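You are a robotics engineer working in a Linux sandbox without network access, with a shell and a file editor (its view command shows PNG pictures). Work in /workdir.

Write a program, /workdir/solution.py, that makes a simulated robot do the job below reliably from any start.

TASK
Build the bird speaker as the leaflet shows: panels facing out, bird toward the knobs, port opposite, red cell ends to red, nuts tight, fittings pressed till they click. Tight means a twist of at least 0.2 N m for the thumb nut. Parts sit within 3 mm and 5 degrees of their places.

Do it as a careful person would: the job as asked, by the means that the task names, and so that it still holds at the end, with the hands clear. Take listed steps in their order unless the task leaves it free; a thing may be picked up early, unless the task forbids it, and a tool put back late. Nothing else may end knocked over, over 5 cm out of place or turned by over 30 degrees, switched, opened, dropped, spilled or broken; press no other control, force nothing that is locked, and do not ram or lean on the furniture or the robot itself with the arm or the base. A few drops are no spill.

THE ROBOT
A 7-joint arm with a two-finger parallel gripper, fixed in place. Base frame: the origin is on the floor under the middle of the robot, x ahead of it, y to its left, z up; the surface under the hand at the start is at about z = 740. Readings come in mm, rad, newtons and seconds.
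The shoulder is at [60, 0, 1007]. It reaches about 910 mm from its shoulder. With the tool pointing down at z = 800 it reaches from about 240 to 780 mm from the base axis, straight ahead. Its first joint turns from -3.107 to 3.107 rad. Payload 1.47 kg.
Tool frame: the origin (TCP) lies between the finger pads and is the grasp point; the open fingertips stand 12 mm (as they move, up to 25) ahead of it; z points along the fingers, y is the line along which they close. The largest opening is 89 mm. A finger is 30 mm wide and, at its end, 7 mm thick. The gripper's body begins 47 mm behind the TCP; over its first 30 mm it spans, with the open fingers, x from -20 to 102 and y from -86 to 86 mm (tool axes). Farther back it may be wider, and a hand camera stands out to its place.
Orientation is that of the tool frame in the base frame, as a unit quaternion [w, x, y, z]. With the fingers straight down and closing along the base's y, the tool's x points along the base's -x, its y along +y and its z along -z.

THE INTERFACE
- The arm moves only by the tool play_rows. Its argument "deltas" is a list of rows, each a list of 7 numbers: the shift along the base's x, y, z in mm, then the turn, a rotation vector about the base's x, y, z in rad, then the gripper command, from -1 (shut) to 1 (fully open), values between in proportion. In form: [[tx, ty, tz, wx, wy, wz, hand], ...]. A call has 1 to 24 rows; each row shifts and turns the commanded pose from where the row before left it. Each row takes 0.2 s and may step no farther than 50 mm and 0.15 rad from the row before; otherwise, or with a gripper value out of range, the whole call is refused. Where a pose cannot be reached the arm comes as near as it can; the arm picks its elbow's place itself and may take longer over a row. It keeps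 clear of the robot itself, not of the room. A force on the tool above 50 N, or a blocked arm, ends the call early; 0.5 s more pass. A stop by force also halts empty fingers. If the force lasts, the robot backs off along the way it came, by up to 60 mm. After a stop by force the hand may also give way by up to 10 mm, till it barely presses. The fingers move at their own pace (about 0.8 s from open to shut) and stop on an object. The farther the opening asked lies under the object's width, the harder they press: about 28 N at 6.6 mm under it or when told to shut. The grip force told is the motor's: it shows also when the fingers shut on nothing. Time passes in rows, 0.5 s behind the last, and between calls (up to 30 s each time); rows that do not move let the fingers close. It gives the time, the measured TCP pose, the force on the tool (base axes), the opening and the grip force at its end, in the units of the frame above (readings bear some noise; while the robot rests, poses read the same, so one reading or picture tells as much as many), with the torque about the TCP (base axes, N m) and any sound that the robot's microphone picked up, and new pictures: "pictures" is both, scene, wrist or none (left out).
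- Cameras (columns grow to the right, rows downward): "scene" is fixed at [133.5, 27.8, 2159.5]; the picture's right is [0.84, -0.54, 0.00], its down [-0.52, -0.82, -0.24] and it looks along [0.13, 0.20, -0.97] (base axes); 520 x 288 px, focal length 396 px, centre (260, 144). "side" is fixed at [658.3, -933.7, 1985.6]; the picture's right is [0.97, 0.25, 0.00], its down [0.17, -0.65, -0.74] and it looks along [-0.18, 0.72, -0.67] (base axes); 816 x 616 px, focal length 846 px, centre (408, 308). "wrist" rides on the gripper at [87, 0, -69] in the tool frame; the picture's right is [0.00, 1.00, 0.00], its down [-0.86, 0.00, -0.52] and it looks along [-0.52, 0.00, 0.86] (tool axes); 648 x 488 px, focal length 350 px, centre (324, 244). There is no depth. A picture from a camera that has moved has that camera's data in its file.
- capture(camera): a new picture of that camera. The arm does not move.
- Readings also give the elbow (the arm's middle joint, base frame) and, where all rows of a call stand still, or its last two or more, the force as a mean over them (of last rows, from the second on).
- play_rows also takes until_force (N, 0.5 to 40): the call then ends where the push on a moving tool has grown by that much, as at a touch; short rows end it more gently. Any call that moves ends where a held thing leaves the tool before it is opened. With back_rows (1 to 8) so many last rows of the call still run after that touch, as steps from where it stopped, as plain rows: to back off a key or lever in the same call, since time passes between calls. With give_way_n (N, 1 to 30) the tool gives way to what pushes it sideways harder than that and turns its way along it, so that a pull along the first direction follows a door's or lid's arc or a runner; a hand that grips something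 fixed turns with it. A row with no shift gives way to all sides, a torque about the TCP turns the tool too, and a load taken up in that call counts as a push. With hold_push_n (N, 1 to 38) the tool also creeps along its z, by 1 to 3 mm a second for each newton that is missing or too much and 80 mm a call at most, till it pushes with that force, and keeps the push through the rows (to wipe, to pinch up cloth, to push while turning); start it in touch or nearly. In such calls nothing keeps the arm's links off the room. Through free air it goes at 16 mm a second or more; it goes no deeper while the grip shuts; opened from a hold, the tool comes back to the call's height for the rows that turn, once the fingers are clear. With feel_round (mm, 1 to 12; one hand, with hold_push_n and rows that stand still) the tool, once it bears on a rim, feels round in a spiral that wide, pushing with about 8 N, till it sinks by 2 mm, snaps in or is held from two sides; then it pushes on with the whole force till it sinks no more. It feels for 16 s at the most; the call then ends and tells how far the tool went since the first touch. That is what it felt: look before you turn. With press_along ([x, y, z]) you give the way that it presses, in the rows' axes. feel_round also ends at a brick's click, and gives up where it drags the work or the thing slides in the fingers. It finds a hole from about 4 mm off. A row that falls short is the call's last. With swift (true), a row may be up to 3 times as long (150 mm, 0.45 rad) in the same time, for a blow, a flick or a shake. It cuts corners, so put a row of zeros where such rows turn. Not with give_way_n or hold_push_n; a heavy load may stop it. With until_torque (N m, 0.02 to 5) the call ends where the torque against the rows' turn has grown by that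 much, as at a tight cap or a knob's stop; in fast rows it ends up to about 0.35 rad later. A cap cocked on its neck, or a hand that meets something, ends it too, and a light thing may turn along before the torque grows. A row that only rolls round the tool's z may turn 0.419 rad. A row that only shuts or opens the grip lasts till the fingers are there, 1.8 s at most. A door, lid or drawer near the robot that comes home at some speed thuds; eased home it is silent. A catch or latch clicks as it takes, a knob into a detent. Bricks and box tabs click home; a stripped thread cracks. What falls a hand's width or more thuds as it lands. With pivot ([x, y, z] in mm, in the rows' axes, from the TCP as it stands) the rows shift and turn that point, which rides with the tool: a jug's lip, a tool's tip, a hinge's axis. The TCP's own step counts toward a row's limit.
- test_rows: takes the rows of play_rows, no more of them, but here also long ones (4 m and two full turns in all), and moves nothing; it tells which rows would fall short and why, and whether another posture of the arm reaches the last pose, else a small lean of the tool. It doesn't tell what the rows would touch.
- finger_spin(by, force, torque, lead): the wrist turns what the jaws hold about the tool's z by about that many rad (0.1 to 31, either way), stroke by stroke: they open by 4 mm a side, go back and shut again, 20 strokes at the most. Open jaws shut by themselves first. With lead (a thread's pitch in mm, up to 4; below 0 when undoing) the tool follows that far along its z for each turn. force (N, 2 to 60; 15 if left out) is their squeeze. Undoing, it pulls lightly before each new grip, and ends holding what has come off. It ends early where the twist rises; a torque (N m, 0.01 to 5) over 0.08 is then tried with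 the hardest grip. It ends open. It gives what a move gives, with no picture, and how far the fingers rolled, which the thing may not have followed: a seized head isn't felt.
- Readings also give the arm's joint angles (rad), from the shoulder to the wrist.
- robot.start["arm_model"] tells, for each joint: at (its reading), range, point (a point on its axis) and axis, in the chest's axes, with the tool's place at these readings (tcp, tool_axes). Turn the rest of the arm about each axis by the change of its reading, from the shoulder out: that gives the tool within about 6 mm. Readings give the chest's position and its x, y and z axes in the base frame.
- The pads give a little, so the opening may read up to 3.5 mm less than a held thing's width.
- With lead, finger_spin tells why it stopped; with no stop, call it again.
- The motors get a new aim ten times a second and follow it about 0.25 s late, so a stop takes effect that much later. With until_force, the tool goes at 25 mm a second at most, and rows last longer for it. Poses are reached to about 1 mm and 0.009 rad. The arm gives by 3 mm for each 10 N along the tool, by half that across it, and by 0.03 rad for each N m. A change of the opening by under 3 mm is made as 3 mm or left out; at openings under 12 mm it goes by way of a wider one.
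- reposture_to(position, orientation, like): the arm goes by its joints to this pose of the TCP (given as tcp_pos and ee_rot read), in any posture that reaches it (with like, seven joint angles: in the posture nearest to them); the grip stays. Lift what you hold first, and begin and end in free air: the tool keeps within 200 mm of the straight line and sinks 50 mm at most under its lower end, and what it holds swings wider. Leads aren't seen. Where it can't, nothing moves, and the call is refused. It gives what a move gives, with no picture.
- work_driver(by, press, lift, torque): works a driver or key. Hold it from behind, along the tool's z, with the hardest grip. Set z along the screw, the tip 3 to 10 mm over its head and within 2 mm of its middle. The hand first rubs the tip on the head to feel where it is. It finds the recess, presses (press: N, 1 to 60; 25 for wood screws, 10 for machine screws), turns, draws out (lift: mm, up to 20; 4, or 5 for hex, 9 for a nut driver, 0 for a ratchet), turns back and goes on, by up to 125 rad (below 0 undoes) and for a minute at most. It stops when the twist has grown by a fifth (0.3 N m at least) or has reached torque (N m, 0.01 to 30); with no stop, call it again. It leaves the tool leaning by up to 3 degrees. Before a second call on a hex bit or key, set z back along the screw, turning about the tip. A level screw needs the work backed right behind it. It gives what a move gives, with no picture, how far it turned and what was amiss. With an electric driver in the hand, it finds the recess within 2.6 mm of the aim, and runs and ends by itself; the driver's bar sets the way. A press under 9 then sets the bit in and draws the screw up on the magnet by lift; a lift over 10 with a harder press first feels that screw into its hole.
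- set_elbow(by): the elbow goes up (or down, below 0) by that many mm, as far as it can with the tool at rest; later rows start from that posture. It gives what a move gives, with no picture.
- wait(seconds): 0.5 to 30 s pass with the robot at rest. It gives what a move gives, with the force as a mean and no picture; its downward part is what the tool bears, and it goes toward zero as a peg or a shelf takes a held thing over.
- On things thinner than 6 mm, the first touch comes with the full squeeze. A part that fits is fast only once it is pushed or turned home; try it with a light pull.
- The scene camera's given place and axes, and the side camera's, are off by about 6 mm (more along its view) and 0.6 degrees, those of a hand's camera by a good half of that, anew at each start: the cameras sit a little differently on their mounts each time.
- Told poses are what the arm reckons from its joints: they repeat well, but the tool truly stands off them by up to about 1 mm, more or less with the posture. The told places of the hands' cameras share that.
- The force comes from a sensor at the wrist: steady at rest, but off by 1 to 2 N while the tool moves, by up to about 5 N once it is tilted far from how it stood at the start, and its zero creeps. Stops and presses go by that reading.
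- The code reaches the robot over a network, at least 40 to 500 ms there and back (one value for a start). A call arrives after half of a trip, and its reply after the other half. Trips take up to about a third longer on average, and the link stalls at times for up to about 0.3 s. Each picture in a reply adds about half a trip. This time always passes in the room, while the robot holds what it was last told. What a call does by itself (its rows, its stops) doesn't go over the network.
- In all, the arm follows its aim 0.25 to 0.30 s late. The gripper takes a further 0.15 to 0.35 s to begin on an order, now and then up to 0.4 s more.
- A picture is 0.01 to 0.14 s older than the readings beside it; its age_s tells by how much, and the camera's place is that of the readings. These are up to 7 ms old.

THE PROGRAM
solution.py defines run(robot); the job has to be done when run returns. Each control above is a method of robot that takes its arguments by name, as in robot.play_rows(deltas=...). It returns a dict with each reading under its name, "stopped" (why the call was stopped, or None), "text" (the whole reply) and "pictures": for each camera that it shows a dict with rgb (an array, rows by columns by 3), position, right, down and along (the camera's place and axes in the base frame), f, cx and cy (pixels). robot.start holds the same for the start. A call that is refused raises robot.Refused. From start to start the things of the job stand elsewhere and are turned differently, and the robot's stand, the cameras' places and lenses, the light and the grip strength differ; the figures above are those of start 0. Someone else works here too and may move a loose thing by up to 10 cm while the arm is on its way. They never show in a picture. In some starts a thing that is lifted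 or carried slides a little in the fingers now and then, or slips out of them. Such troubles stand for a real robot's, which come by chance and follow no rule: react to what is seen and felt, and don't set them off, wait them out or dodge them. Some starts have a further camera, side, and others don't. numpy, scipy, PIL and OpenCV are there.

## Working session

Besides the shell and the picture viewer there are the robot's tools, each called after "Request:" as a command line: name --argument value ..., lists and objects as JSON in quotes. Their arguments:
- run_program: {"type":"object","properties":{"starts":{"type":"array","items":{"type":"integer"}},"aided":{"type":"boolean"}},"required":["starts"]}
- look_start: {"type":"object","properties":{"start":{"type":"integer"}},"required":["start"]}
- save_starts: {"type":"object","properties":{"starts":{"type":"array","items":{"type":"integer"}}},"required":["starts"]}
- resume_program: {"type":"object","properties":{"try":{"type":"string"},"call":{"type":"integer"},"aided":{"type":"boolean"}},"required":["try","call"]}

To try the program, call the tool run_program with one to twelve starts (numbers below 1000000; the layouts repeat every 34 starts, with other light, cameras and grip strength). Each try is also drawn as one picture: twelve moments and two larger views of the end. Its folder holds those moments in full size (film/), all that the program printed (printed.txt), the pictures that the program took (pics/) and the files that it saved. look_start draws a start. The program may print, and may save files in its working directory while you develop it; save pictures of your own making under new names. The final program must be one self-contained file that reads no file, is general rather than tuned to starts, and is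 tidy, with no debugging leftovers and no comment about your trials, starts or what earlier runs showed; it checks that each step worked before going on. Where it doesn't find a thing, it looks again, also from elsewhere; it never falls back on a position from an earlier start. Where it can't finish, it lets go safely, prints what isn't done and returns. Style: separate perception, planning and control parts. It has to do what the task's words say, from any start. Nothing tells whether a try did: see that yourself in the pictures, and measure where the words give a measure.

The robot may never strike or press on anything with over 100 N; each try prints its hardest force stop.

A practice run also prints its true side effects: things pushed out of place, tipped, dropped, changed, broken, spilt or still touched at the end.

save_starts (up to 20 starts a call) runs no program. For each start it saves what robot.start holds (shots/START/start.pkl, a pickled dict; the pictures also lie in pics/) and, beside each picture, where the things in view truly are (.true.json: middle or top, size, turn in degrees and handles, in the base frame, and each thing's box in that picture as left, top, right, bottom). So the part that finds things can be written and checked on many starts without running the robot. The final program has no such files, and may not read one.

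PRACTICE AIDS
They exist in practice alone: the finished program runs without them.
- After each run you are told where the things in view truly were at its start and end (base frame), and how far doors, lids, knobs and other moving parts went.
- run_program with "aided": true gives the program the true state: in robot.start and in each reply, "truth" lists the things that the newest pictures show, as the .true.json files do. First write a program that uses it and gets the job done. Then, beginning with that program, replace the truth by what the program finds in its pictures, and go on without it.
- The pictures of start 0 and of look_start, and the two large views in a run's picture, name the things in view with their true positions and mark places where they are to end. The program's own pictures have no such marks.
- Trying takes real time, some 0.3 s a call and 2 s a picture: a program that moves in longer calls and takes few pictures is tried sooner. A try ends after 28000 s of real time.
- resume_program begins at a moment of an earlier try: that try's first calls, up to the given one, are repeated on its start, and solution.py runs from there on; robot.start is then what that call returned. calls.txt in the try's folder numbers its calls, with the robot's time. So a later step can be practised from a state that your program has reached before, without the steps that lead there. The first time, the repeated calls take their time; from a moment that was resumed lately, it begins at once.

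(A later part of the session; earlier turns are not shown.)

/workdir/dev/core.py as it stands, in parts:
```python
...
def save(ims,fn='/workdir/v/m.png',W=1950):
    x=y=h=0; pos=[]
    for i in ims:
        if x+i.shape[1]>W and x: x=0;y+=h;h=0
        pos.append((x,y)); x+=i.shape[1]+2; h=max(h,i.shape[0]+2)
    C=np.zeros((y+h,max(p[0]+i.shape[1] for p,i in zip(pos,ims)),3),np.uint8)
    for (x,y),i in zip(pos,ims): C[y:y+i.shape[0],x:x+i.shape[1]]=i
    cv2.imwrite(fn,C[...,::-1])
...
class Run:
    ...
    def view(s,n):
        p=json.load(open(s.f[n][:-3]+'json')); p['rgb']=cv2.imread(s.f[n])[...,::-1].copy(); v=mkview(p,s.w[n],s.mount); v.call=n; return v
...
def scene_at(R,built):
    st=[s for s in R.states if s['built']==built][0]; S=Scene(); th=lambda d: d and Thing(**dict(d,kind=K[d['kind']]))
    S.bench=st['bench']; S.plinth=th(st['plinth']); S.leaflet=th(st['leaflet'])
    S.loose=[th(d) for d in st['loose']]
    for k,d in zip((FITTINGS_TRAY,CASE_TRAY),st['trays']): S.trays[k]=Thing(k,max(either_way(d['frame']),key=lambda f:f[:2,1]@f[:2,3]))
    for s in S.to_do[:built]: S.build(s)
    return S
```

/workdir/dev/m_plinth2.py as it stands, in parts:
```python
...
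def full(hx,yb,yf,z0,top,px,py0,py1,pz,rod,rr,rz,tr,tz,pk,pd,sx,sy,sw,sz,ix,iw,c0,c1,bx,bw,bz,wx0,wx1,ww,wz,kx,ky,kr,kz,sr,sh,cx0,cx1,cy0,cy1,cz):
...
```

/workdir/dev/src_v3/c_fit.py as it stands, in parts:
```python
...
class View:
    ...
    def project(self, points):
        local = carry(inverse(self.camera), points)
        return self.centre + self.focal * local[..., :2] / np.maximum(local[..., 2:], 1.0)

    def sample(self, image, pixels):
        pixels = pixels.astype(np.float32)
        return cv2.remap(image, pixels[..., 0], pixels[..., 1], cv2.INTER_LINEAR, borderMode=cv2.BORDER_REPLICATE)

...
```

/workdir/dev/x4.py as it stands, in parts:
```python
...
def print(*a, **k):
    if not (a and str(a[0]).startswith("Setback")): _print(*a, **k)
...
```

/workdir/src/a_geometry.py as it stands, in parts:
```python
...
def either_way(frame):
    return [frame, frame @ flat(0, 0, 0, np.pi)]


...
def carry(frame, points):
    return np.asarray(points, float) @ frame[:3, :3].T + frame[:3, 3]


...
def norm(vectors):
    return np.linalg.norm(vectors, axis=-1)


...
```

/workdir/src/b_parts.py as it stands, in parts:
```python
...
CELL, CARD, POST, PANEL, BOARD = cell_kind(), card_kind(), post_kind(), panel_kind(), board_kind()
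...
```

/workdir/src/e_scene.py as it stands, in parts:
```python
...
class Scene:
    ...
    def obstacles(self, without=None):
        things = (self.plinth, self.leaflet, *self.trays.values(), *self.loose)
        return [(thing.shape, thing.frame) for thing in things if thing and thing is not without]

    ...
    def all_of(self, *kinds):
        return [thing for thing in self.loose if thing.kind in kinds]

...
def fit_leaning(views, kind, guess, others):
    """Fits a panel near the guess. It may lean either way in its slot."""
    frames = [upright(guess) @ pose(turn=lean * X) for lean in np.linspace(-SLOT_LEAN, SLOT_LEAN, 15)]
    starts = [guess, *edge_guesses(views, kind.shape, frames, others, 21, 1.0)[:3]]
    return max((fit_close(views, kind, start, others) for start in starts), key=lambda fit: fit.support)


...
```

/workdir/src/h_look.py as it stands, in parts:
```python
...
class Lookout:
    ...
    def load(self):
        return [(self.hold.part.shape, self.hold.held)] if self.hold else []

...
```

```bash
cd /workdir; cat src/i_job.py
```

```text
# =============================================================================
# Control: the job
# =============================================================================

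NUT_TWIST = 0.3     # N m; tight is 0.2
FIRM_PUSH = 43.0    # N
SEATED = 3.5        # mm; a part that seems higher over its seat is not down
TRIES = 12          # at a step
AIMS = 2            # at the seat, before the part is put down and taken anew


@dataclass
class Target:
    host: Thing         # the plinth or a tray
    seat: np.ndarray
    mouth: float
    catch: float = 0.0

    @property
    def frame(self):
        return self.host.frame @ self.seat


class Builder(Lookout):
    """Takes the parts one by one and puts them in their places."""

    def __init__(self, robot):
        super().__init__(robot)
        self.spoilt = []    # grips that met an obstacle in this step
        self.fast_at = 0    # the count of clicks when the part was taken
        self.tight = False

    @property
    def fast(self):
        return self.tight or self.arm.clicks > self.fast_at

    def spot(self, part, grip):
        """Looks at a part from just above it. Tells whether it lies as was thought."""
        arm, before = self.arm, part.frame
        tool = grip.taking(part.frame)
        arm.set_hand(grip.coming)
        self.travel(climb(tool, part.top + 25 - lowest(tool, []))[-1], look=True)
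        if not self.scene.refit(part, [arm.view], fit_close if part.kind is PANEL else fit_standing):
            raise Setback(f"the {part.kind.name} is not where it was seen", before[:3, 3])
        return distance(part.frame, before) < 6 and angle_between(part.frame, before) < 0.15

    def grasp(self, part, grip):
        """Comes down round a part and shuts the fingers. Gives the part's pose in the hand."""
        arm = self.arm
        tool = grip.taking(part.frame)
        arm.settle(climb(tool, part.top + 3 - lowest(tool, []))[-1], within=0.8)
        arm.zero()
        if arm.feel([tool], 6, stride=3):
            arm.settle(tool, within=0.7)
        elif arm.tool[2, 3] > tool[2, 3] + 2.5:
            self.spoilt.append(grip)
            raise Setback(f"something is in the way of the {part.kind.name}", part.frame[:3, 3])
        arm.open_to(0)
        error = twist_of(inverse(tool) @ arm.tool)
        note("grip", arm.opening, arm.reply["grip_force"], arm.force, error)
        if abs(arm.opening - grip.width) > 1.3:
            arm.open_to(grip.coming)
            if part.kind in PARTS:
                self.scene.lose(part)
            raise Setback(f"the fingers missed the {part.kind.name}", part.frame[:3, 3])
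        return pose((-error[0], 0, -error[2]), (0, -error[4], 0)) @ inverse(grip.tool)

    def fetch(self, part, goals, grips):
        """Takes a part so that it can be brought to one of the goals; gives that goal."""
        arm, scene = self.arm, self.scene
        if part.kind is PANEL and not part.fallen:
            self.face_panel(part)
        for _ in range(3):
            plan = plan_transfer(part.kind, part.frame, goals, scene.obstacles(without=part), scene.bench, grips)
            if plan is None:
                raise Setback(f"no grip takes the {part.kind.name} to its place", part.frame[:3, 3])
            note("plan", plan.cost, plan.grip.cost, plan.grip.tip, np.arccos(-plan.grip.tool[2, 2]))
            if self.spot(part, plan.grip):
                break
        self.hold = Hold(part, plan.grip, self.grasp(part, plan.grip))
        scene.loose.remove(part)
        arm.feel([shifted(arm.aim, 15 * Z)], 25)
        self.fast_at = arm.clicks
        self.check_hold()
        return plan.goal

    def holds(self):
        return -1.2 < self.arm.opening - self.hold.grip.width < 3

    def check_hold(self):
        if not self.holds():
            raise Setback(f"the {self.hold.part.kind.name} has left the fingers")

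    def measure(self, others=()):
        """Measures in the newest picture where the part lies in the hand. Tells whether it shows there."""
        hold = self.hold
        self.check_hold()
        fit = fit_held(self.arm.view, hold.part.kind, hold.held, hold.grip, others)
        note("held", fit.support, twist_of(fit.frame @ hold.grip.tool))
        shows = fit.support > (0.2 if distance(fit.frame, hold.held) < 1 else 0.35)
        if shows:
            hold.held = fit.frame
        return shows

    def sight(self, target):
        """Measures in the newest picture where the part lies in the hand, and where its host is."""
        arm, hold = self.arm, self.hold
        measured = self.measure()
        load = [(hold.part.shape, arm.tool @ hold.held)]
        found = self.scene.follow(target.host, [arm.view], load)
        show("sight", [arm.view], [*load, (target.host.shape, target.host.frame)], False)
        if not measured:
            raise Setback(f"the {hold.part.kind.name} lies oddly in the hand")
        if not found:
            raise Setback(f"the {target.host.kind.name} is not where it was seen")
        slide = hold.held @ hold.grip.tool
        if norm(slide[:3, 3]) > 3 or norm(turn_of(slide)) > 0.05:
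            if plan_goal(self.scene, hold.part.kind, hold.grip, hold.held, [target.frame]) is None:
                raise Setback(f"the {hold.part.kind.name} has slid too far in the fingers")

    def over(self, target, height):
        """The tool's pose with the part at that height above its seat."""
        return shifted(target.frame, height * Z) @ inverse(self.hold.held)

    def height_over(self, target):
        return (self.arm.tool @ self.hold.held)[2, 3] - target.frame[2, 3]

    def aim_at(self, target):
        """Brings the part just over the mouth of its seat. The last stretch is felt, as the part may have sagged."""
        arm = self.arm
        tool = self.over(target, target.mouth + 4)
        self.travel([tool, *self.way_up(tool)][-1], look=True)
        self.sight(target)
        for _ in range(3):
            self.travel(climb(self.over(target, target.mouth + 4), 10)[-1], look=True)
            self.sight(target)
            arm.zero()
            if arm.feel([self.over(target, target.mouth + 2)], 4, stride=3):
                arm.settle(self.over(target, target.mouth + 1.5), self.hold.held[:3, 3])
                state(self, "aimed", target)
                return
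            state(self, "early", target)
        raise Setback(f"something is in the {self.hold.part.kind.name}'s way")

    def sink(self, target):
        """Goes down till the part bears on something; slowly at first and at last."""
        arm, height = self.arm, self.height_over(target)
        levels = [level for count, level in enumerate(np.arange(height - 1.5, -3.1, -1.5)) if count < 4 or level < 12 or count % 3 == 0]
        arm.play([shifted(arm.aim, (level - height) * Z) for level in levels], until_force=5.0)
        state(self, "down", target)
        self.check_hold()
        return self.height_over(target)

    def insert(self, target):
        """Lowers the part into what guides it, and feels about where it catches on an edge."""
        arm, hold, kind = self.arm, self.hold, self.hold.part.kind
        inside = max(target.catch, 1.5)
        for attempt in range(4):
            height = self.sink(target)
            if kind.snug or inside < height < target.mouth - 15:
                arm.press(kind.snug or 10, height)
                state(self, "press", target)
                arm.relax()
            if self.fast:
                return
            if kind is CARD or self.height_over(target) > inside:
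                arm.look()
                self.measure(around(target.frame, self.scene.obstacles(), 200))
                show("stuck", [arm.view], [(kind.shape, arm.tool @ hold.held)])
                state(self, "measured", target)
            height = self.height_over(target)
            if height < inside:
                return
            if attempt == 3 or kind is PANEL and height > target.mouth - 15 > 0 and hold.tries < AIMS:
                break
            if height > target.mouth - 3 and attempt == 1:
                arm.feel_round(2.5)
            else:
                arm.rub(1.0 + 0.3 * attempt, 0.015 + 0.005 * attempt, hold.held[:3, 3])
            state(self, "round", target)
            arm.relax()
        raise Setback(f"the {kind.name} does not go in")

    def press_home(self, target):
        """Presses the part onto its seat, till it clicks or the fingers begin to slide on it."""
        self.arm.press(30 if target.catch else 8, self.height_over(target) + 1.8)
        state(self, "press", target)
        self.arm.relax()

    def thumb_home(self, kind, frame, height):
        """Presses a fitting home with the fingertips, harder than a grip bears."""
        arm = self.arm
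        press = plan_press(self.scene, kind, frame)
        if press is None:
            raise Setback(f"the fingertips cannot get at the {kind.name}")
        tool = frame @ press.tool
        arm.open_to(0)
        self.travel(shifted(tool, (height + 12) * Z))
        arm.settle(shifted(tool, (height + 4) * Z), within=0.6)
        arm.zero()
        arm.feel([shifted(tool, -2 * Z)], 5, stride=1.5)
        note("thumb touch", press.cost, twist_of(inverse(tool) @ arm.tool), arm.force)
        arm.press(FIRM_PUSH, 8)
        note("thumb press", twist_of(inverse(tool) @ arm.tool), arm.force, arm.clicks)
        arm.relax()
        arm.move(climb(arm.aim, 40), stride=15)

    def screw_on(self, frame, left):
        """Spins a nut down what is left of its thread, till it does not yield to the full twist."""
        arm = self.arm
        for _ in range(8):
            rolled, stopped = arm.spin(31, force=15, torque=NUT_TWIST, lead=THREAD_PITCH)
            note("spin", rolled, stopped, carry(inverse(frame), arm.tool[:3, 3]), arm.opening, arm.reply["stopped"])
            if stopped and rolled < 0.3:
                self.tight = True
                return
            left = max(left - rolled * THREAD_PITCH / (2 * np.pi), 0)
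            centre = carry(frame, NUT.grips[0].tool[:3, 3] + (left + 2.5) * Z)
            arm.settle(flat(*centre, yaw_of(arm.tool)) @ DOWNWARD, within=0.5)

    def tighten(self, frame, height):
        """Goes back to a nut that is on its rod, and screws it down."""
        arm = self.arm
        plan = plan_transfer(NUT, frame, [frame], self.scene.obstacles(), self.scene.bench, NUT.grips)
        if plan is None:
            raise Setback("the fingers cannot get at the nut")
        tool = shifted(frame, (height + 2.5) * Z) @ plan.grip.tool
        arm.set_hand(plan.grip.coming)
        self.travel(shifted(tool, 15 * Z))
        if arm.feel([tool], 6, stride=3):
            self.screw_on(frame, height)
        arm.move(climb(arm.aim, 45), stride=15)

    def let_go(self):
        arm, hold = self.arm, self.hold
        arm.relax()
        arm.open_to(max(hold.grip.going, arm.opening))
        self.hold = None
        arm.move(climb(arm.aim, 45), stride=15, look=True)
        return hold.part

    def set_in_slot(self, seat):
        part = self.hold.part
        tray = self.scene.tray_of(part.kind)
        target = Target(tray, inverse(tray.frame) @ seat, part.kind.slot_depth)
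        self.hold.tries, self.hold.slotted = AIMS, self.hold.slotted + 1
        self.aim_at(target)
        self.insert(target)
        self.press_home(target)
        part.frame = self.arm.tool @ self.hold.held
        self.let_go()
        self.scene.loose.append(part)

    def lay_down(self, goal):
        """Lowers the part till it touches, lets go and looks how it has come to lie."""
        arm, hold = self.arm, self.hold
        hold.tries = AIMS
        self.travel(shifted(goal, 30 * Z) @ inverse(hold.held), look=True)
        self.measure()
        tool = goal @ inverse(hold.held)
        arm.settle(shifted(tool, 12 * Z), within=0.8)
        arm.zero()
        arm.feel([shifted(tool, -9 * Z)], 3.5, stride=1.5)
        hold.part.frame = arm.tool @ hold.held
        note("laid", twist_of(inverse(goal) @ hold.part.frame), arm.force)
        self.scene.lose(self.let_go())
        self.inspect(hold.part.middle)

    def put_down(self):
        """Puts the part in the hand down, upright if the grip allows it."""
        scene, hold, kind = self.scene, self.hold, self.hold.part.kind
        for goals in itertools.islice(berths(scene, kind), int(hold.slotted > 1), None):
            goal = plan_goal(scene, kind, hold.grip, hold.held, goals)
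            if goal is not None:
                return self.set_in_slot(goal) if kind.slots and tilt_of(goal) < UPRIGHT else self.lay_down(goal)
        return self.lay_down(resting_place(scene, kind, self.arm.tool @ hold.held))

    def right_fallen(self):
        """Takes each fallen part and puts it down upright; one that lies upside down, by way of its side."""
        for _ in range(4):
            part = max((part for part in self.scene.loose if part.fallen), key=lambda part: part.top, default=None)
            if part is None:
                return
            plan = plan_righting(self.scene, part)
            if plan is None:
                self.scene.lose(part)
                raise Setback(f"the fallen {part.kind.name} cannot be taken up", part.middle)
            self.fetch(part, *plan)
            self.put_down()

    def draw_plinth_closer(self):
        """Slides the plinth toward the robot, by the card's socket, where a nut would be out of reach."""
        arm, scene, plinth = self.arm, self.scene, self.scene.plinth
        goal = plan_plinth_place(scene)
        if goal is None:
            return
        grip = min(PLINTH.grips, key=lambda grip: grip.cost + strain(plinth.frame @ grip.tool) + strain(goal @ grip.tool))
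        arm.set_hand(grip.coming)
        self.travel(self.way_up(plinth.frame @ grip.tool)[-1], look=True)
        if not scene.follow(plinth, [arm.view]):
            raise Setback("the plinth is not where it was seen")
        self.grasp(plinth, grip)
        arm.feel([goal @ grip.tool], 20, stride=4)
        plinth.frame = flat(*(arm.tool @ inverse(grip.tool))[:2, 3], scene.bench, yaw_of(arm.tool @ inverse(grip.tool)))
        arm.open_to(grip.coming)
        arm.move(self.way_up(arm.aim), stride=15, look=True)
        if not scene.follow(plinth, [arm.view]):
            raise Setback("the plinth is not where it was put")

    def choose(self, step, goals):
        """The part for a step and the grips to take it by. A far panel is first parked in an emptied slot."""
        scene, kind = self.scene, step.kind
        self.right_fallen()
        self.seek(kind)
        self.right_fallen()
        if kind is PANEL:
            self.name_panels()
        parts = [part for part in scene.all_of(kind) if part.face == step.face and not part.fallen]
        if not parts:
            raise Setback(f"the {step.name} is not to be seen")
        grips = [grip for grip in kind.grips if grip not in self.spoilt] or kind.grips
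        if kind is PANEL:
            part = plan_pick(scene, parts, goals, straight(grips), EASY_PLAN)
            if part:
                return part, straight(grips)
            parking = plan_parking(scene, parts, goals)
            if parking:
                self.set_in_slot(self.fetch(*parking, PANEL.grips))
                return parking[0], straight(grips)
        return plan_pick(scene, parts, goals, grips) or parts[0], grips

    def bring(self, step):
        """Takes a part to its seat, makes it fast as far as the grip allows, and lets go."""
        arm, scene, hold = self.arm, self.scene, self.hold
        goals = twins(step.kind, scene.plinth.frame @ step.seat)
        goal = plan_goal(scene, step.kind, hold.grip, hold.held, goals) if hold and hold.tries < AIMS else None
        if goal is None:
            if hold:
                self.put_down()
            if abs(arm.swivel) > 1.5:
                self.limber_up()
            part, grips = self.choose(step, goals)
            goal = self.fetch(part, goals, grips)
        self.hold.tries += 1
        target = Target(scene.plinth, inverse(scene.plinth.frame) @ goal, step.mouth, step.catch)
        self.aim_at(target)
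        self.insert(target)
        if step.kind is NUT:
            arm.relax()
            self.hold = None
            self.screw_on(target.frame, THREAD)
            arm.move(climb(arm.aim, 45), stride=15, look=True)
        else:
            if not self.fast:
                self.press_home(target)
            self.let_go()

    def find_on_seat(self, step, views=None):
        """The pose of the step's part if it lies on its seat or just over it, else None."""
        scene = self.scene
        place = scene.plinth.frame @ step.seat
        views = views or self.look_round(place[:3, 3], height=min(place[2, 3] - scene.bench, 60))
        if not scene.follow(scene.plinth, views, [(step.kind.shape, place)]):
            return None
        return scene.fit_on_seat(views, step)

    def fit(self, step):
        """One try at a step. An earlier try may have left the part in the hand, or on its seat."""
        scene, kind = self.scene, step.kind
        limit = step.catch + SEATED
        scene.loose = [part for part in scene.loose if distance(part.frame, scene.plinth.frame @ step.seat) > limit]
        frame = self.find_on_seat(step) if not self.hold and scene.missing(kind) > 0 else None
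        if frame is None:
            self.bring(step)
            frame = self.find_on_seat(step, [self.arm.view])
            if frame is None or frame[2, 3] > scene.bench + step.seat[2, 3] + limit:
                frame = self.find_on_seat(step)
        place = scene.plinth.frame @ step.seat
        if frame is None:
            raise Setback(f"the {step.name} is not in its place", place[:3, 3])
        height = max(frame[2, 3] - place[2, 3], 0.0)
        if height > limit:
            scene.loose.append(Thing(kind, frame, step.face))
            raise Setback(f"the {step.name} has not gone down to its seat")
        if step.catch and not self.fast:
            if kind is NUT:
                self.tighten(place, height)
            else:
                self.thumb_home(kind, place, height)
            if not self.fast:
                raise Setback(f"the {step.name} is not fast")
            if self.find_on_seat(step, [self.arm.look()]) is None and self.find_on_seat(step) is None:
                raise Setback(f"the {step.name} has left its place", place[:3, 3])

    def recover(self, setback):
        """Gets the hand into free air, and brings what is known of the bench up to date."""
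        arm, scene, place = self.arm, self.scene, setback.place
        arm.relax()
        if self.hold and not self.holds():
            self.hold.part.frame = arm.tool @ self.hold.held
            scene.lose(self.hold.part)
            place, self.hold = arm.tool[:3, 3], None
        if self.hold and not arm.feel(self.way_up(arm.aim), 7) and self.holds():
            note("jammed", arm.force)
            self.let_go()
        arm.move(self.way_up(arm.aim), stride=10)
        if not scene.plinth or not scene.loose:
            return
        if not self.hold:
            arm.set_hand(FULL_OPENING)
        if place is None:
            views = self.look_round(carry(scene.plinth.frame, (0, -20, 0)), 60)
            if not scene.follow(scene.plinth, views):
                self.find_plinth()
        elif not self.hold:
            self.inspect(place)

    def persist(self, action, *details):
        """Tries an action till it works. Tells whether it did."""
        self.spoilt, self.fast_at, self.tight, setback = [], self.arm.clicks, False, None
        for _ in range(TRIES):
            try:
                if setback:
                    self.recover(setback)
                action(*details)
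                return True
            except Setback as error:
                setback = error
                note("SETBACK", error, error.place)
                print(f"Setback: {error}.")
        return False

    def run(self):
        scene = self.scene
        if scene.plinth or (self.persist(self.survey) and self.persist(self.draw_plinth_closer)):
            while scene.to_do:
                step = scene.to_do[0]
                checkpoint(self, step)
                if not self.persist(self.fit, step):
                    break
                scene.build(step)
        self.arm.move(self.way_up(self.arm.aim))


def run(robot):
    Builder(robot).run()
```

```bash
cd /workdir; cat dev/wrap.py; cat dev/x4.py; cat dev/core.py; cat dev/lg.sh dev/pv.py; ls runs | tail -30; cat dev/ed.py
```

```text
# ---- development harness ----
import pickle, base64, traceback
np.set_printoptions(suppress=True, linewidth=250, precision=2)
_log = open("log.txt", "w"); _n = [0]; _k = [0]
_KINDS = {k.name: k for k in (PLINTH, LEAFLET, CASE_TRAY, FITTINGS_TRAY, CELL, CARD, POST, PANEL, BOARD, NUT, SPEAKER, GRILLE, KNOB)}
def _fmt(a):
    if isinstance(a, (float, np.floating)): return "%.2f" % a
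    if isinstance(a, np.ndarray) and a.shape == (6,): return "[%.1f %.1f %.1f | %.0f %.0f %.0f]" % (*a[:3], *(1000 * a[3:]))
    return str(a).replace("\n", " ")
def note(*a): print(_n[0], *map(_fmt, a), file=_log, flush=True)
def show(name, views, items, crop=True):
    for view in views:
        s = 2
        im = cv2.resize(view.rgb, None, fx=s, fy=s, interpolation=cv2.INTER_CUBIC)
        for shape, frame in items:
            P, T = visible_edges(view, shape, frame, [o for o in items if o[1] is not frame])
            for u, v in (view.project(carry(frame, P)) + .5) * s - .5: im[int(round(v)):int(round(v)) + 2, int(round(u)):int(round(u)) + 2] = (0, 255, 0)
        _k[0] += 1
        cv2.imwrite("o_%04d_%03d_%s.jpg" % (view.call, _k[0], name), im[..., ::-1], [1, 85])
_vi = View.__init__
def _vinit(self, picture, opening, mount): _vi(self, picture, opening, mount); self.rgb = picture["rgb"]; self.call = _n[0]
View.__init__ = _vinit
_tr = open("trace.txt", "w")
def trace(*a): print(_n[0], *map(_fmt, a), file=_tr, flush=True)
def state(b, name, target):
    arm = b.arm
    note(name, twist_of(inverse(target.frame) @ arm.tool @ b.hold.held), np.round(arm.force, 1), "c%d" % arm.clicks, "w%.1f" % arm.opening,
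         *[line[:60].replace("stopped in row", "row") for line in arm.reply["text"].split("\n") if not re.match(r"(t:|tcp_pos|ee_rot|force|mean force|moment|width|grip_force|joint|elbow|chest|strokes)", line)])
def _state(b):
    th = lambda t: t and dict(kind=t.kind.name, frame=t.frame, face=t.face, carving=t.carving)
    s = b.scene
    return dict(call=_n[0], mount=b.arm.mount, offsets=b.arm.offsets, hand=b.arm.hand, aim=b.arm.aim, tare=b.arm.tare, bench=s.bench, plinth=th(s.plinth), leaflet=th(s.leaflet),
                loose=[th(t) for t in s.loose], trays=[th(t) for t in s.trays.values()], built=20 - len(s.to_do))
_states = []
def checkpoint(b, step):
    _states.append(pickle.loads(pickle.dumps(_state(b)))); pickle.dump(_states, open("states.pkl", "wb"))
    note("=====", 20 - len(b.scene.to_do), step.name, "t", b.arm.reply["t"])
    if 20 - len(b.scene.to_do) >= STOP: raise SystemExit
def _restore(b, st):
    th = lambda d: d and Thing(**dict(d, kind=_KINDS[d["kind"]]))
    s = b.scene; _n[0] = st["call"]
    b.arm.mount[:] = st["mount"]; b.arm.offsets = list(st["offsets"]); b.arm.hand = st["hand"]; b.arm.aim = st["aim"]; b.arm.tare = st.get("tare", np.zeros(3))
    s.bench = st["bench"]; s.plinth = th(st["plinth"]); s.leaflet = th(st["leaflet"])
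    s.loose = [th(d) for d in st["loose"]]
    for k, d in zip((FITTINGS_TRAY, CASE_TRAY), st["trays"]): s.trays[k] = Thing(k, max(either_way(d["frame"]), key=lambda f: f[:2, 1] @ f[:2, 3]))
    for step in s.to_do[:st["built"]]: s.build(step)
class _Robot:
    def __init__(self, robot): self._r = robot; self.start = robot.start; self.Refused = robot.Refused; self.calls = open("replies.txt", "w"); self.pics = {}
    def __getattr__(self, name):
        def call(**k):
            _n[0] += 1
            o = getattr(self._r, name)(**k)
            p = (o.get("pictures") or {}).get("wrist")
            if p: self.pics[_n[0]] = o["width"]; pickle.dump(self.pics, open("widths.pkl", "wb"))
            rows = k.pop("deltas", None)
            print(_n[0], name, k, "" if rows is None else "%d rows %s hand %.2f" % (len(rows), np.sum(rows, 0)[:6], rows[-1][6]), "->", o["text"].replace("\n", " | ")[:900],
                  *([[(t["name"][:9], *t.get("centre", ()), t.get("yaw"), t.get("tilt")) for t in o["truth"]]] if o.get("truth") else []), file=self.calls, flush=True)
            return o
        return call
def run(robot):
    if STATE and not robot.start.get("pictures"): robot.start["pictures"] = robot.capture(camera="wrist")["pictures"]
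    b = Builder(_Robot(robot))
    if STATE: _restore(b, pickle.loads(base64.b64decode(STATE)))
    try: b.run()
    except SystemExit: pass
    except Exception: note(traceback.format_exc()); print(traceback.format_exc()[-160:])
    print("built", 20 - len(b.scene.to_do))

# practice only: drops parts on purpose and lets the program set them upright again
def _drop(self, part, rng):
    arm, scene = self.arm, self.scene
    self.fetch(part, twins(part.kind, part.frame), part.kind.grips)
    rise = rng.uniform(50, 150)
    arm.move(climb(arm.aim, rise))
    if rng.random() < 0.3:
        arm.move(self.way_up(arm.aim))
        arm.move([shifted(arm.aim, rng.uniform(0.1, 0.45) * (scene.plinth.frame - arm.aim)[:3, 3] * (1, 1, 0))])
    outward = np.r_[unit(SHOULDER[:2] - arm.aim[:2, 3]), 0]
    arm.set_hand(self.hold.grip.width + 4)
    step = shifted(pose(turn=rng.normal(size=3) * 0.015), 2 * Z + rng.normal(size=3) * 1.5 * (1, 1, 0) + outward)
    P = [arm.aim]
    for _ in range(4): P.append(shifted(pose(turn=turn_of(step)) @ shifted(P[-1], -P[-1][:3, 3]), P[-1][:3, 3] + step[:3, 3]))
    arm.play(P[1:]); arm.open_to(0)
    note("DROPPED", part.kind.name, part.face, rise)
def _test(self):
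    arm, scene = self.arm, self.scene
    rng = np.random.default_rng(int(abs(arm.tool[0, 3] * 100)) + SEED)
    if not scene.plinth: self.persist(self.survey)
    checkpoint(self, scene.to_do[0])
    if any(n in ("port", "bird", "rosette") for n in DROPS): self.persist(self.name_panels)
    for name in DROPS:
        parts = [p for p in scene.loose if name in (p.kind.name, p.face) and not p.fallen]
        if not parts: continue
        part = min(parts, key=lambda p: distance(p.frame, pose(SHOULDER))); kind = part.kind
        try: _drop(self, part, rng)
        except Setback as e:
            note("TEST no drop", e); self.recover(e)
            if self.hold: self.persist(self.put_down)
            continue
        state_ = {"first": True}
        def act():
            if state_.pop("first", False): raise Setback("dropped")
            if self.hold: self.put_down()
            self.seek(kind)
            if scene.missing(kind) > 0: raise Setback("not seen")
            for _ in range(1):
                fallen = [p for p in scene.loose if p.fallen]
                if not fallen: break
                self.right_fallen()
            if scene.missing(kind) > 0 or any(p.fallen for p in scene.loose): raise Setback("still fallen")
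        ok = self.persist(act)
        note("TEST", name, ok); print(name[:4], "ok" if ok else "FAIL", end="; ")
        if not ok:
            if self.hold: self.arm.move(self.way_up(arm.aim)); self.let_go()
            for p in [p for p in scene.loose if p.fallen]: scene.lose(p)
            for k in PARTS:
                for _ in range(scene.missing(k)): scene.to_do.remove([s for s in scene.to_do if s.kind is k][-1])
    arm.move(self.way_up(arm.aim))
Builder.run = _test
_print = print
def print(*a, **k):
    if not (a and str(a[0]).startswith("Setback")): _print(*a, **k)
TRIES = 3
import sys,pickle,glob,time
for f in sorted(glob.glob('/workdir/src/[a-y]_*.py')): exec(compile(open(f).read(),f,'exec'))
def note(*a): print(*a) if VERBOSE else None
def show(*a): pass
trace=show; VERBOSE=False
import os; os.system('rm -f /workdir/v/m.png')
np.set_printoptions(suppress=True,linewidth=200,precision=3)
def load(run): return pickle.load(open(f'/workdir/runs/{run}/log.pkl','rb'))
def truth(L):
    T={}
    for e in L:
        for t in e['truth'] or []: T[(t['name'],tuple(t['centre']))]=t
    return list(T.values())
def mkview(pic,w,mount):
    v=View(pic,w,mount); v.rgb=pic['rgb']; return v
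def views(L,name,mount): return [mkview(e['pic'],e['w'],mount) for e in L if e['name']==name]
def overlay(view,items,s=3,others=(),crop=True,pad=25):
    im=cv2.resize(view.rgb,None,fx=s,fy=s,interpolation=cv2.INTER_CUBIC); A=[]
    for shape,frame in items:
        P,T=visible_edges(view,shape,frame,[o for o in list(items)+list(others) if o[1] is not frame])
        if not len(P): continue
        uv=(view.project(carry(frame,P))+.5)*s-.5; A.append(uv); k=2 if s>1.4 else 1
        for u,v in uv: im[int(round(v)):int(round(v))+k,int(round(u)):int(round(u))+k]=(0,255,0)
    if crop and A:
        A=np.vstack(A); lo=np.maximum(A.min(0)-pad,0).astype(int); hi=(A.max(0)+pad).astype(int); im=im[lo[1]:hi[1],lo[0]:hi[0]]
    return im
def save(ims,fn='/workdir/v/m.png',W=1950):
    x=y=h=0; pos=[]
    for i in ims:
        if x+i.shape[1]>W and x: x=0;y+=h;h=0
        pos.append((x,y)); x+=i.shape[1]+2; h=max(h,i.shape[0]+2)
    C=np.zeros((y+h,max(p[0]+i.shape[1] for p,i in zip(pos,ims)),3),np.uint8)
    for (x,y),i in zip(pos,ims): C[y:y+i.shape[0],x:x+i.shape[1]]=i
    cv2.imwrite(fn,C[...,::-1])
import json
class Run:
    def __init__(s,name):
        s.d=sorted(glob.glob(f'/workdir/runs/{name}*'))[0]; s.w=pickle.load(open(s.d+'/widths.pkl','rb'))
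        fs=sorted(glob.glob(s.d+'/pics/*_wrist.png'),key=lambda f:int(f.split('/')[-1].split('_')[0]))
        s.f=dict(zip(s.w,fs[len(fs)-len(s.w):]))
        try: s.states=pickle.load(open(s.d+'/states.pkl','rb')); s.mount=s.states[0]['mount'].copy()
        except Exception: s.states=[]; s.mount=np.eye(4)
        s.truth=[]
        for l in open(s.d+'/replies.txt'):
            if "[('" in l: s.truth.append((int(l.split()[0]),eval(l[l.index("[('"):])))
    def view(s,n):
        p=json.load(open(s.f[n][:-3]+'json')); p['rgb']=cv2.imread(s.f[n])[...,::-1].copy(); v=mkview(p,s.w[n],s.mount); v.call=n; return v
def gam(im,g=.6): return (255*(im/255.)**g).astype(np.uint8)
def zoom(im,s): return cv2.resize(im,None,fx=s,fy=s,interpolation=cv2.INTER_CUBIC)
K={k.name:k for k in (*PARTS,CASE_TRAY,FITTINGS_TRAY,PLINTH,LEAFLET)}
def scene_at(R,built):
    st=[s for s in R.states if s['built']==built][0]; S=Scene(); th=lambda d: d and Thing(**dict(d,kind=K[d['kind']]))
    S.bench=st['bench']; S.plinth=th(st['plinth']); S.leaflet=th(st['leaflet'])
    S.loose=[th(d) for d in st['loose']]
    for k,d in zip((FITTINGS_TRAY,CASE_TRAY),st['trays']): S.trays[k]=Thing(k,max(either_way(d['frame']),key=lambda f:f[:2,1]@f[:2,3]))
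    for s in S.to_do[:built]: S.build(s)
    return S
#!/bin/bash
# lg.sh RUN FROM TO : compact log
awk -v a=${2:-0} -v b=${3:-99999} '$1>=a && $1<=b' /workdir/runs/$1*/log.txt | grep -v "^[0-9]* found" | sed -e "s/stopped in row [0-9]*: the force on the tool changed by as much as was asked.*/TOUCH/; s/ None \[\]//; s/'mean force: [^']*',* *//; s/  */ /g; s/clicks /c/; s/, / /g" | cut -c1-${W:-210}
# pv.py RUN scale n n n : raw wrist pictures
exec(open('/workdir/dev/core.py').read())
R=Run(sys.argv[1]); s=float(sys.argv[2]); ims=[]
for a in sys.argv[3:]:
    n=int(a.split(':')[0]); n=min(k for k in R.f if k>=n); im=R.view(n).rgb
    if ':' in a: x0,y0,x1,y1=eval(a.split(':')[1]); im=im[y0:y1,x0:x1]
    im=zoom(im,s).copy(); cv2.putText(im,str(n),(3,14),0,.5,(255,255,0)); ims.append(im)
save(ims,W=1400)
018_start7
019_start1
019_start2
019_start3
019_start4
019_start6
019_start7
020_start4
020_start7
021_start0
021_start10
021_start11
021_start12
021_start13
021_start14
021_start15
021_start16
021_start17
021_start5
021_start8
021_start9
022_start0
023_start0
024_start0
025_start0
026_start0
026_start9
027_start0
027_start12
027_start8
def sub(f,a,b,c=1):
    f='/workdir/src/'+[x for x in __import__('os').listdir('/workdir/src') if x.startswith(f+'_')][0]
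    s=open(f).read(); assert a in s,(f,a); assert c==0 or s.count(a)==1,(f,s.count(a),a); open(f,'w').write(s.replace(a,b))
def cut(f,a,b,new):
    f='/workdir/src/'+[x for x in __import__('os').listdir('/workdir/src') if x.startswith(f+'_')][0]
    s=open(f).read(); i=s.index(a); j=s.index(b,i+1) if b else len(s); open(f,'w').write(s[:i]+new+s[j:])
```

```bash
cd /workdir; ls shots | head -40; python3 - <<'E'
import json,glob
f=sorted(glob.glob('/workdir/shots/0/pics/*.true.json'))
print(f)
t=json.load(open(f[-1]))
for x in (t if isinstance(t,list) else t.get('things',t)):
    print(x)
E
```

```text
0
1
10
11
12
13
14
15
16
17
18
19
2
3
4
5
6
7
8
9
['/workdir/shots/0/pics/000_scene.true.json', '/workdir/shots/0/pics/000_side.true.json', '/workdir/shots/0/pics/000_wrist.true.json']
{'name': 'speaker plinth', 'centre': [351.0, 387.0, 809.0], 'size': [154.0, 201.0, 139.0], 'yaw': 163.0, 'tilt': 0, 'foot_top_z': [740.0, 879.0], 'box': [353, 92, 627, 336]}
{'name': 'corner post', 'centre': [12.0, 581.0, 796.0], 'size': [26.0, 26.0, 100.0], 'yaw': -45.0, 'tilt': 0, 'foot_top_z': [746.0, 846.0]}
{'name': 'corner post', 'centre': [91.0, 584.0, 796.0], 'size': [26.0, 26.0, 100.0], 'yaw': -154.0, 'tilt': 0, 'foot_top_z': [746.0, 846.0]}
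{'name': 'corner post', 'centre': [152.0, 522.0, 796.0], 'size': [26.0, 26.0, 100.0], 'yaw': 104.0, 'tilt': 0, 'foot_top_z': [746.0, 846.0]}
{'name': 'corner post', 'centre': [140.0, 454.0, 796.0], 'size': [26.0, 26.0, 100.0], 'yaw': -45.0, 'tilt': 0, 'foot_top_z': [746.0, 846.0]}
{'name': 'bird panel', 'centre': [104.0, 631.0, 793.0], 'size': [97.0, 14.0, 94.0], 'yaw': -45.0, 'tilt': 5, 'foot_top_z': [745.0, 841.0]}
{'name': 'port panel', 'centre': [193.0, 550.0, 793.0], 'size': [97.0, 12.0, 94.0], 'yaw': -45.0, 'tilt': 0, 'foot_top_z': [746.0, 840.0]}
{'name': 'rosette panel', 'centre': [167.0, 695.0, 793.0], 'size': [97.0, 13.0, 94.0], 'yaw': -45.0, 'tilt': 0, 'foot_top_z': [746.0, 840.0]}
{'name': 'rosette panel', 'centre': [252.0, 610.0, 793.0], 'size': [97.0, 13.0, 94.0], 'yaw': -45.0, 'tilt': 0, 'foot_top_z': [746.0, 840.0]}
{'name': 'top board', 'centre': [599.0, 236.0, 761.0], 'size': [138.0, 138.0, 10.0], 'yaw': -52.0, 'tilt': 0, 'foot_top_z': [756.0, 766.0], 'box': [252, 313, 394, 414]}
{'name': 'small loudspeaker', 'centre': [700.0, 169.0, 764.0], 'size': [53.0, 53.0, 36.0], 'yaw': -52.0, 'tilt': 0, 'foot_top_z': [746.0, 782.0], 'box': [260, 398, 297, 436]}
{'name': 'brass grille', 'centre': [643.0, 122.0, 752.0], 'size': [60.0, 60.0, 13.0], 'yaw': -52.0, 'tilt': 0, 'foot_top_z': [746.0, 759.0], 'box': [224, 366, 267, 400]}
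{'name': 'amplifier card', 'centre': [484.0, 200.0, 771.0], 'size': [60.0, 12.0, 51.0], 'yaw': -52.0, 'tilt': 2, 'foot_top_z': [746.0, 797.0], 'box': [274, 291, 317, 340]}
{'name': 'battery cell', 'centre': [548.0, 144.0, 755.0], 'size': [65.0, 18.0, 18.0], 'yaw': -52.0, 'tilt': 3, 'foot_top_z': [745.0, 765.0], 'box': [233, 321, 276, 355]}
{'name': 'wooden knob', 'centre': [594.0, 75.0, 754.0], 'size': [24.0, 24.0, 17.0], 'yaw': -52.0, 'tilt': 0, 'foot_top_z': [746.0, 763.0], 'box': [197, 351, 218, 372]}
{'name': 'battery cell', 'centre': [521.0, 123.0, 755.0], 'size': [65.0, 18.0, 18.0], 'yaw': -52.0, 'tilt': 3, 'foot_top_z': [745.0, 765.0], 'box': [213, 305, 259, 341]}
```

```bash
cd /workdir; grep -n "panel " runs/021_start0/log.txt | head -12; cat > dev/pf.py <<'E'
exec(open('/workdir/dev/core.py').read())
R=Run('021_start0'); S=scene_at(R,8)
calls=[int(l.split()[0]) for l in open(R.d+'/log.txt') if l.split()[1]=='panel']
S7=scene_at(R,7); ims=[]
for c in calls[:6]:
    v=R.view(c)
    p=min(S7.all_of(PANEL),key=lambda p: norm(v.project(p.middle)-v.centre))
    f=min(either_way(p.frame),key=lambda f:(v.eye-p.middle)@f[:3,1])
    f=fit_leaning([v],PANEL,f,[]).frame
    x,z=np.meshgrid(np.arange(-55,55,.33),np.arange(100,-5,-.33))
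    ims.append(np.clip(v.sample(v.rgb.astype(np.float32),v.project(carry(f,np.dstack([x,np.full(x.shape,-7.),z])))),0,255).astype(np.uint8))
save(ims,W=1400)
E
python3 dev/pf.py
```

```text
29:13 found panel 0.68 [194.39 552.28 746.54]
30:13 found panel 0.58 [251.9  609.96 746.59]
31:13 found panel 0.56 [107.38 637.75 746.67]
32:13 found panel 0.45 [165.35 693.16 746.67]
37:17 found panel 0.65 [193.84 551.63 746.97]
38:17 found panel 0.62 [110.5  638.03 747.09]
39:17 found panel 0.60 [169.25 696.93 746.83]
40:17 found panel 0.60 [253.7  611.6  746.58]
143:221 ===== 7 port panel t 423.20
145:223 panel 0.04 1.13 0.06
147:224 panel 0.08 -0.09 0.14
149:225 panel 0.07 0.07 0.47
```

View /workdir/v/m.png

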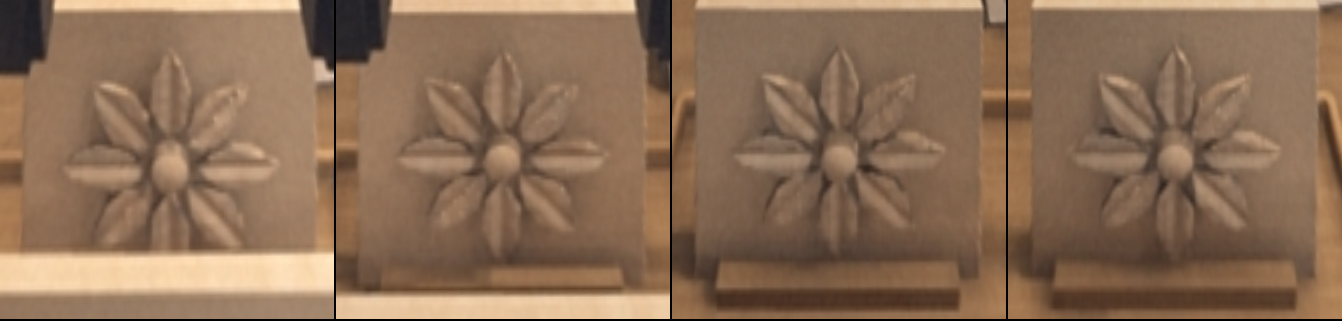

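```bash
cd /workdir; python3 dev/pv.py 021_start0 2 223:180,90,470,340 224:180,90,470,340
```

```text
(no output)
```

View /workdir/v/m.png

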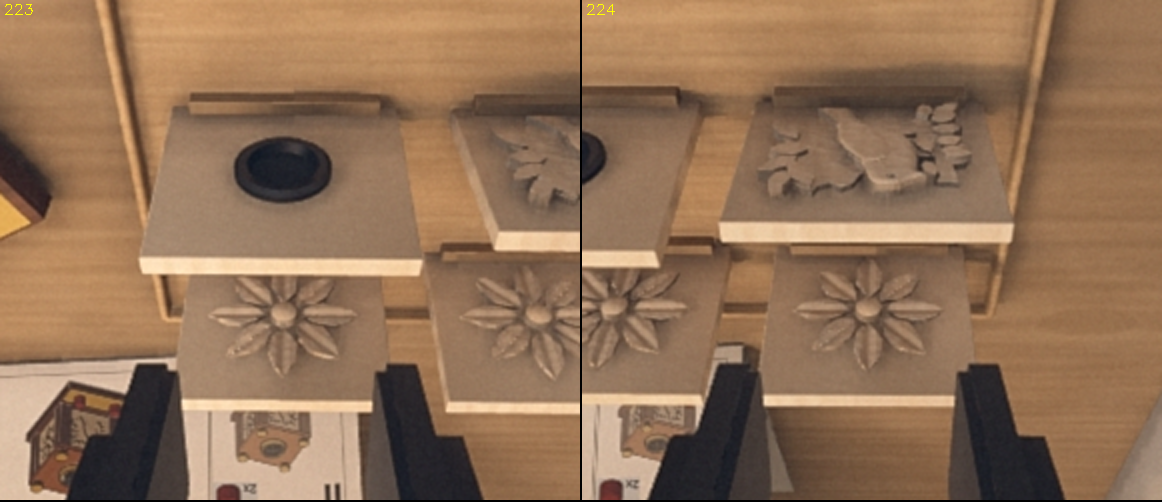

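```bash
cd /workdir; cat > dev/top.py <<'E'
# top.py RUN built [more runs]: plan view of the scene model
exec(open('/workdir/dev/core.py').read())
def top(S,extra=(),s=.55):
    im=np.full((int(1100*s),int(1300*s),3),255,np.uint8); f=lambda p:np.c_[(900-p[:,1])*s,(950-p[:,0])*s].astype(np.int32)
    for r in (300,400,500,600,700,800): cv2.circle(im,tuple(f(np.array([[60,0]]))[0].tolist()),int(r*s),(220,220,220))
    for col,L in (((0,0,0),S.obstacles()),((255,0,0),extra)):
        for sh,fr in L:
            for pc in sh.pieces: cv2.polylines(im,[cv2.convexHull(f(carry(fr,pc)))],True,col)
    return im
if __name__=='__main__':
    save([top(scene_at(Run(r),int(sys.argv[1]))) for r in sys.argv[2:]],W=1500)
E
python3 dev/top.py 7 021_start0 021_start8 021_start12 021_start13
```

```text
(no output)
```

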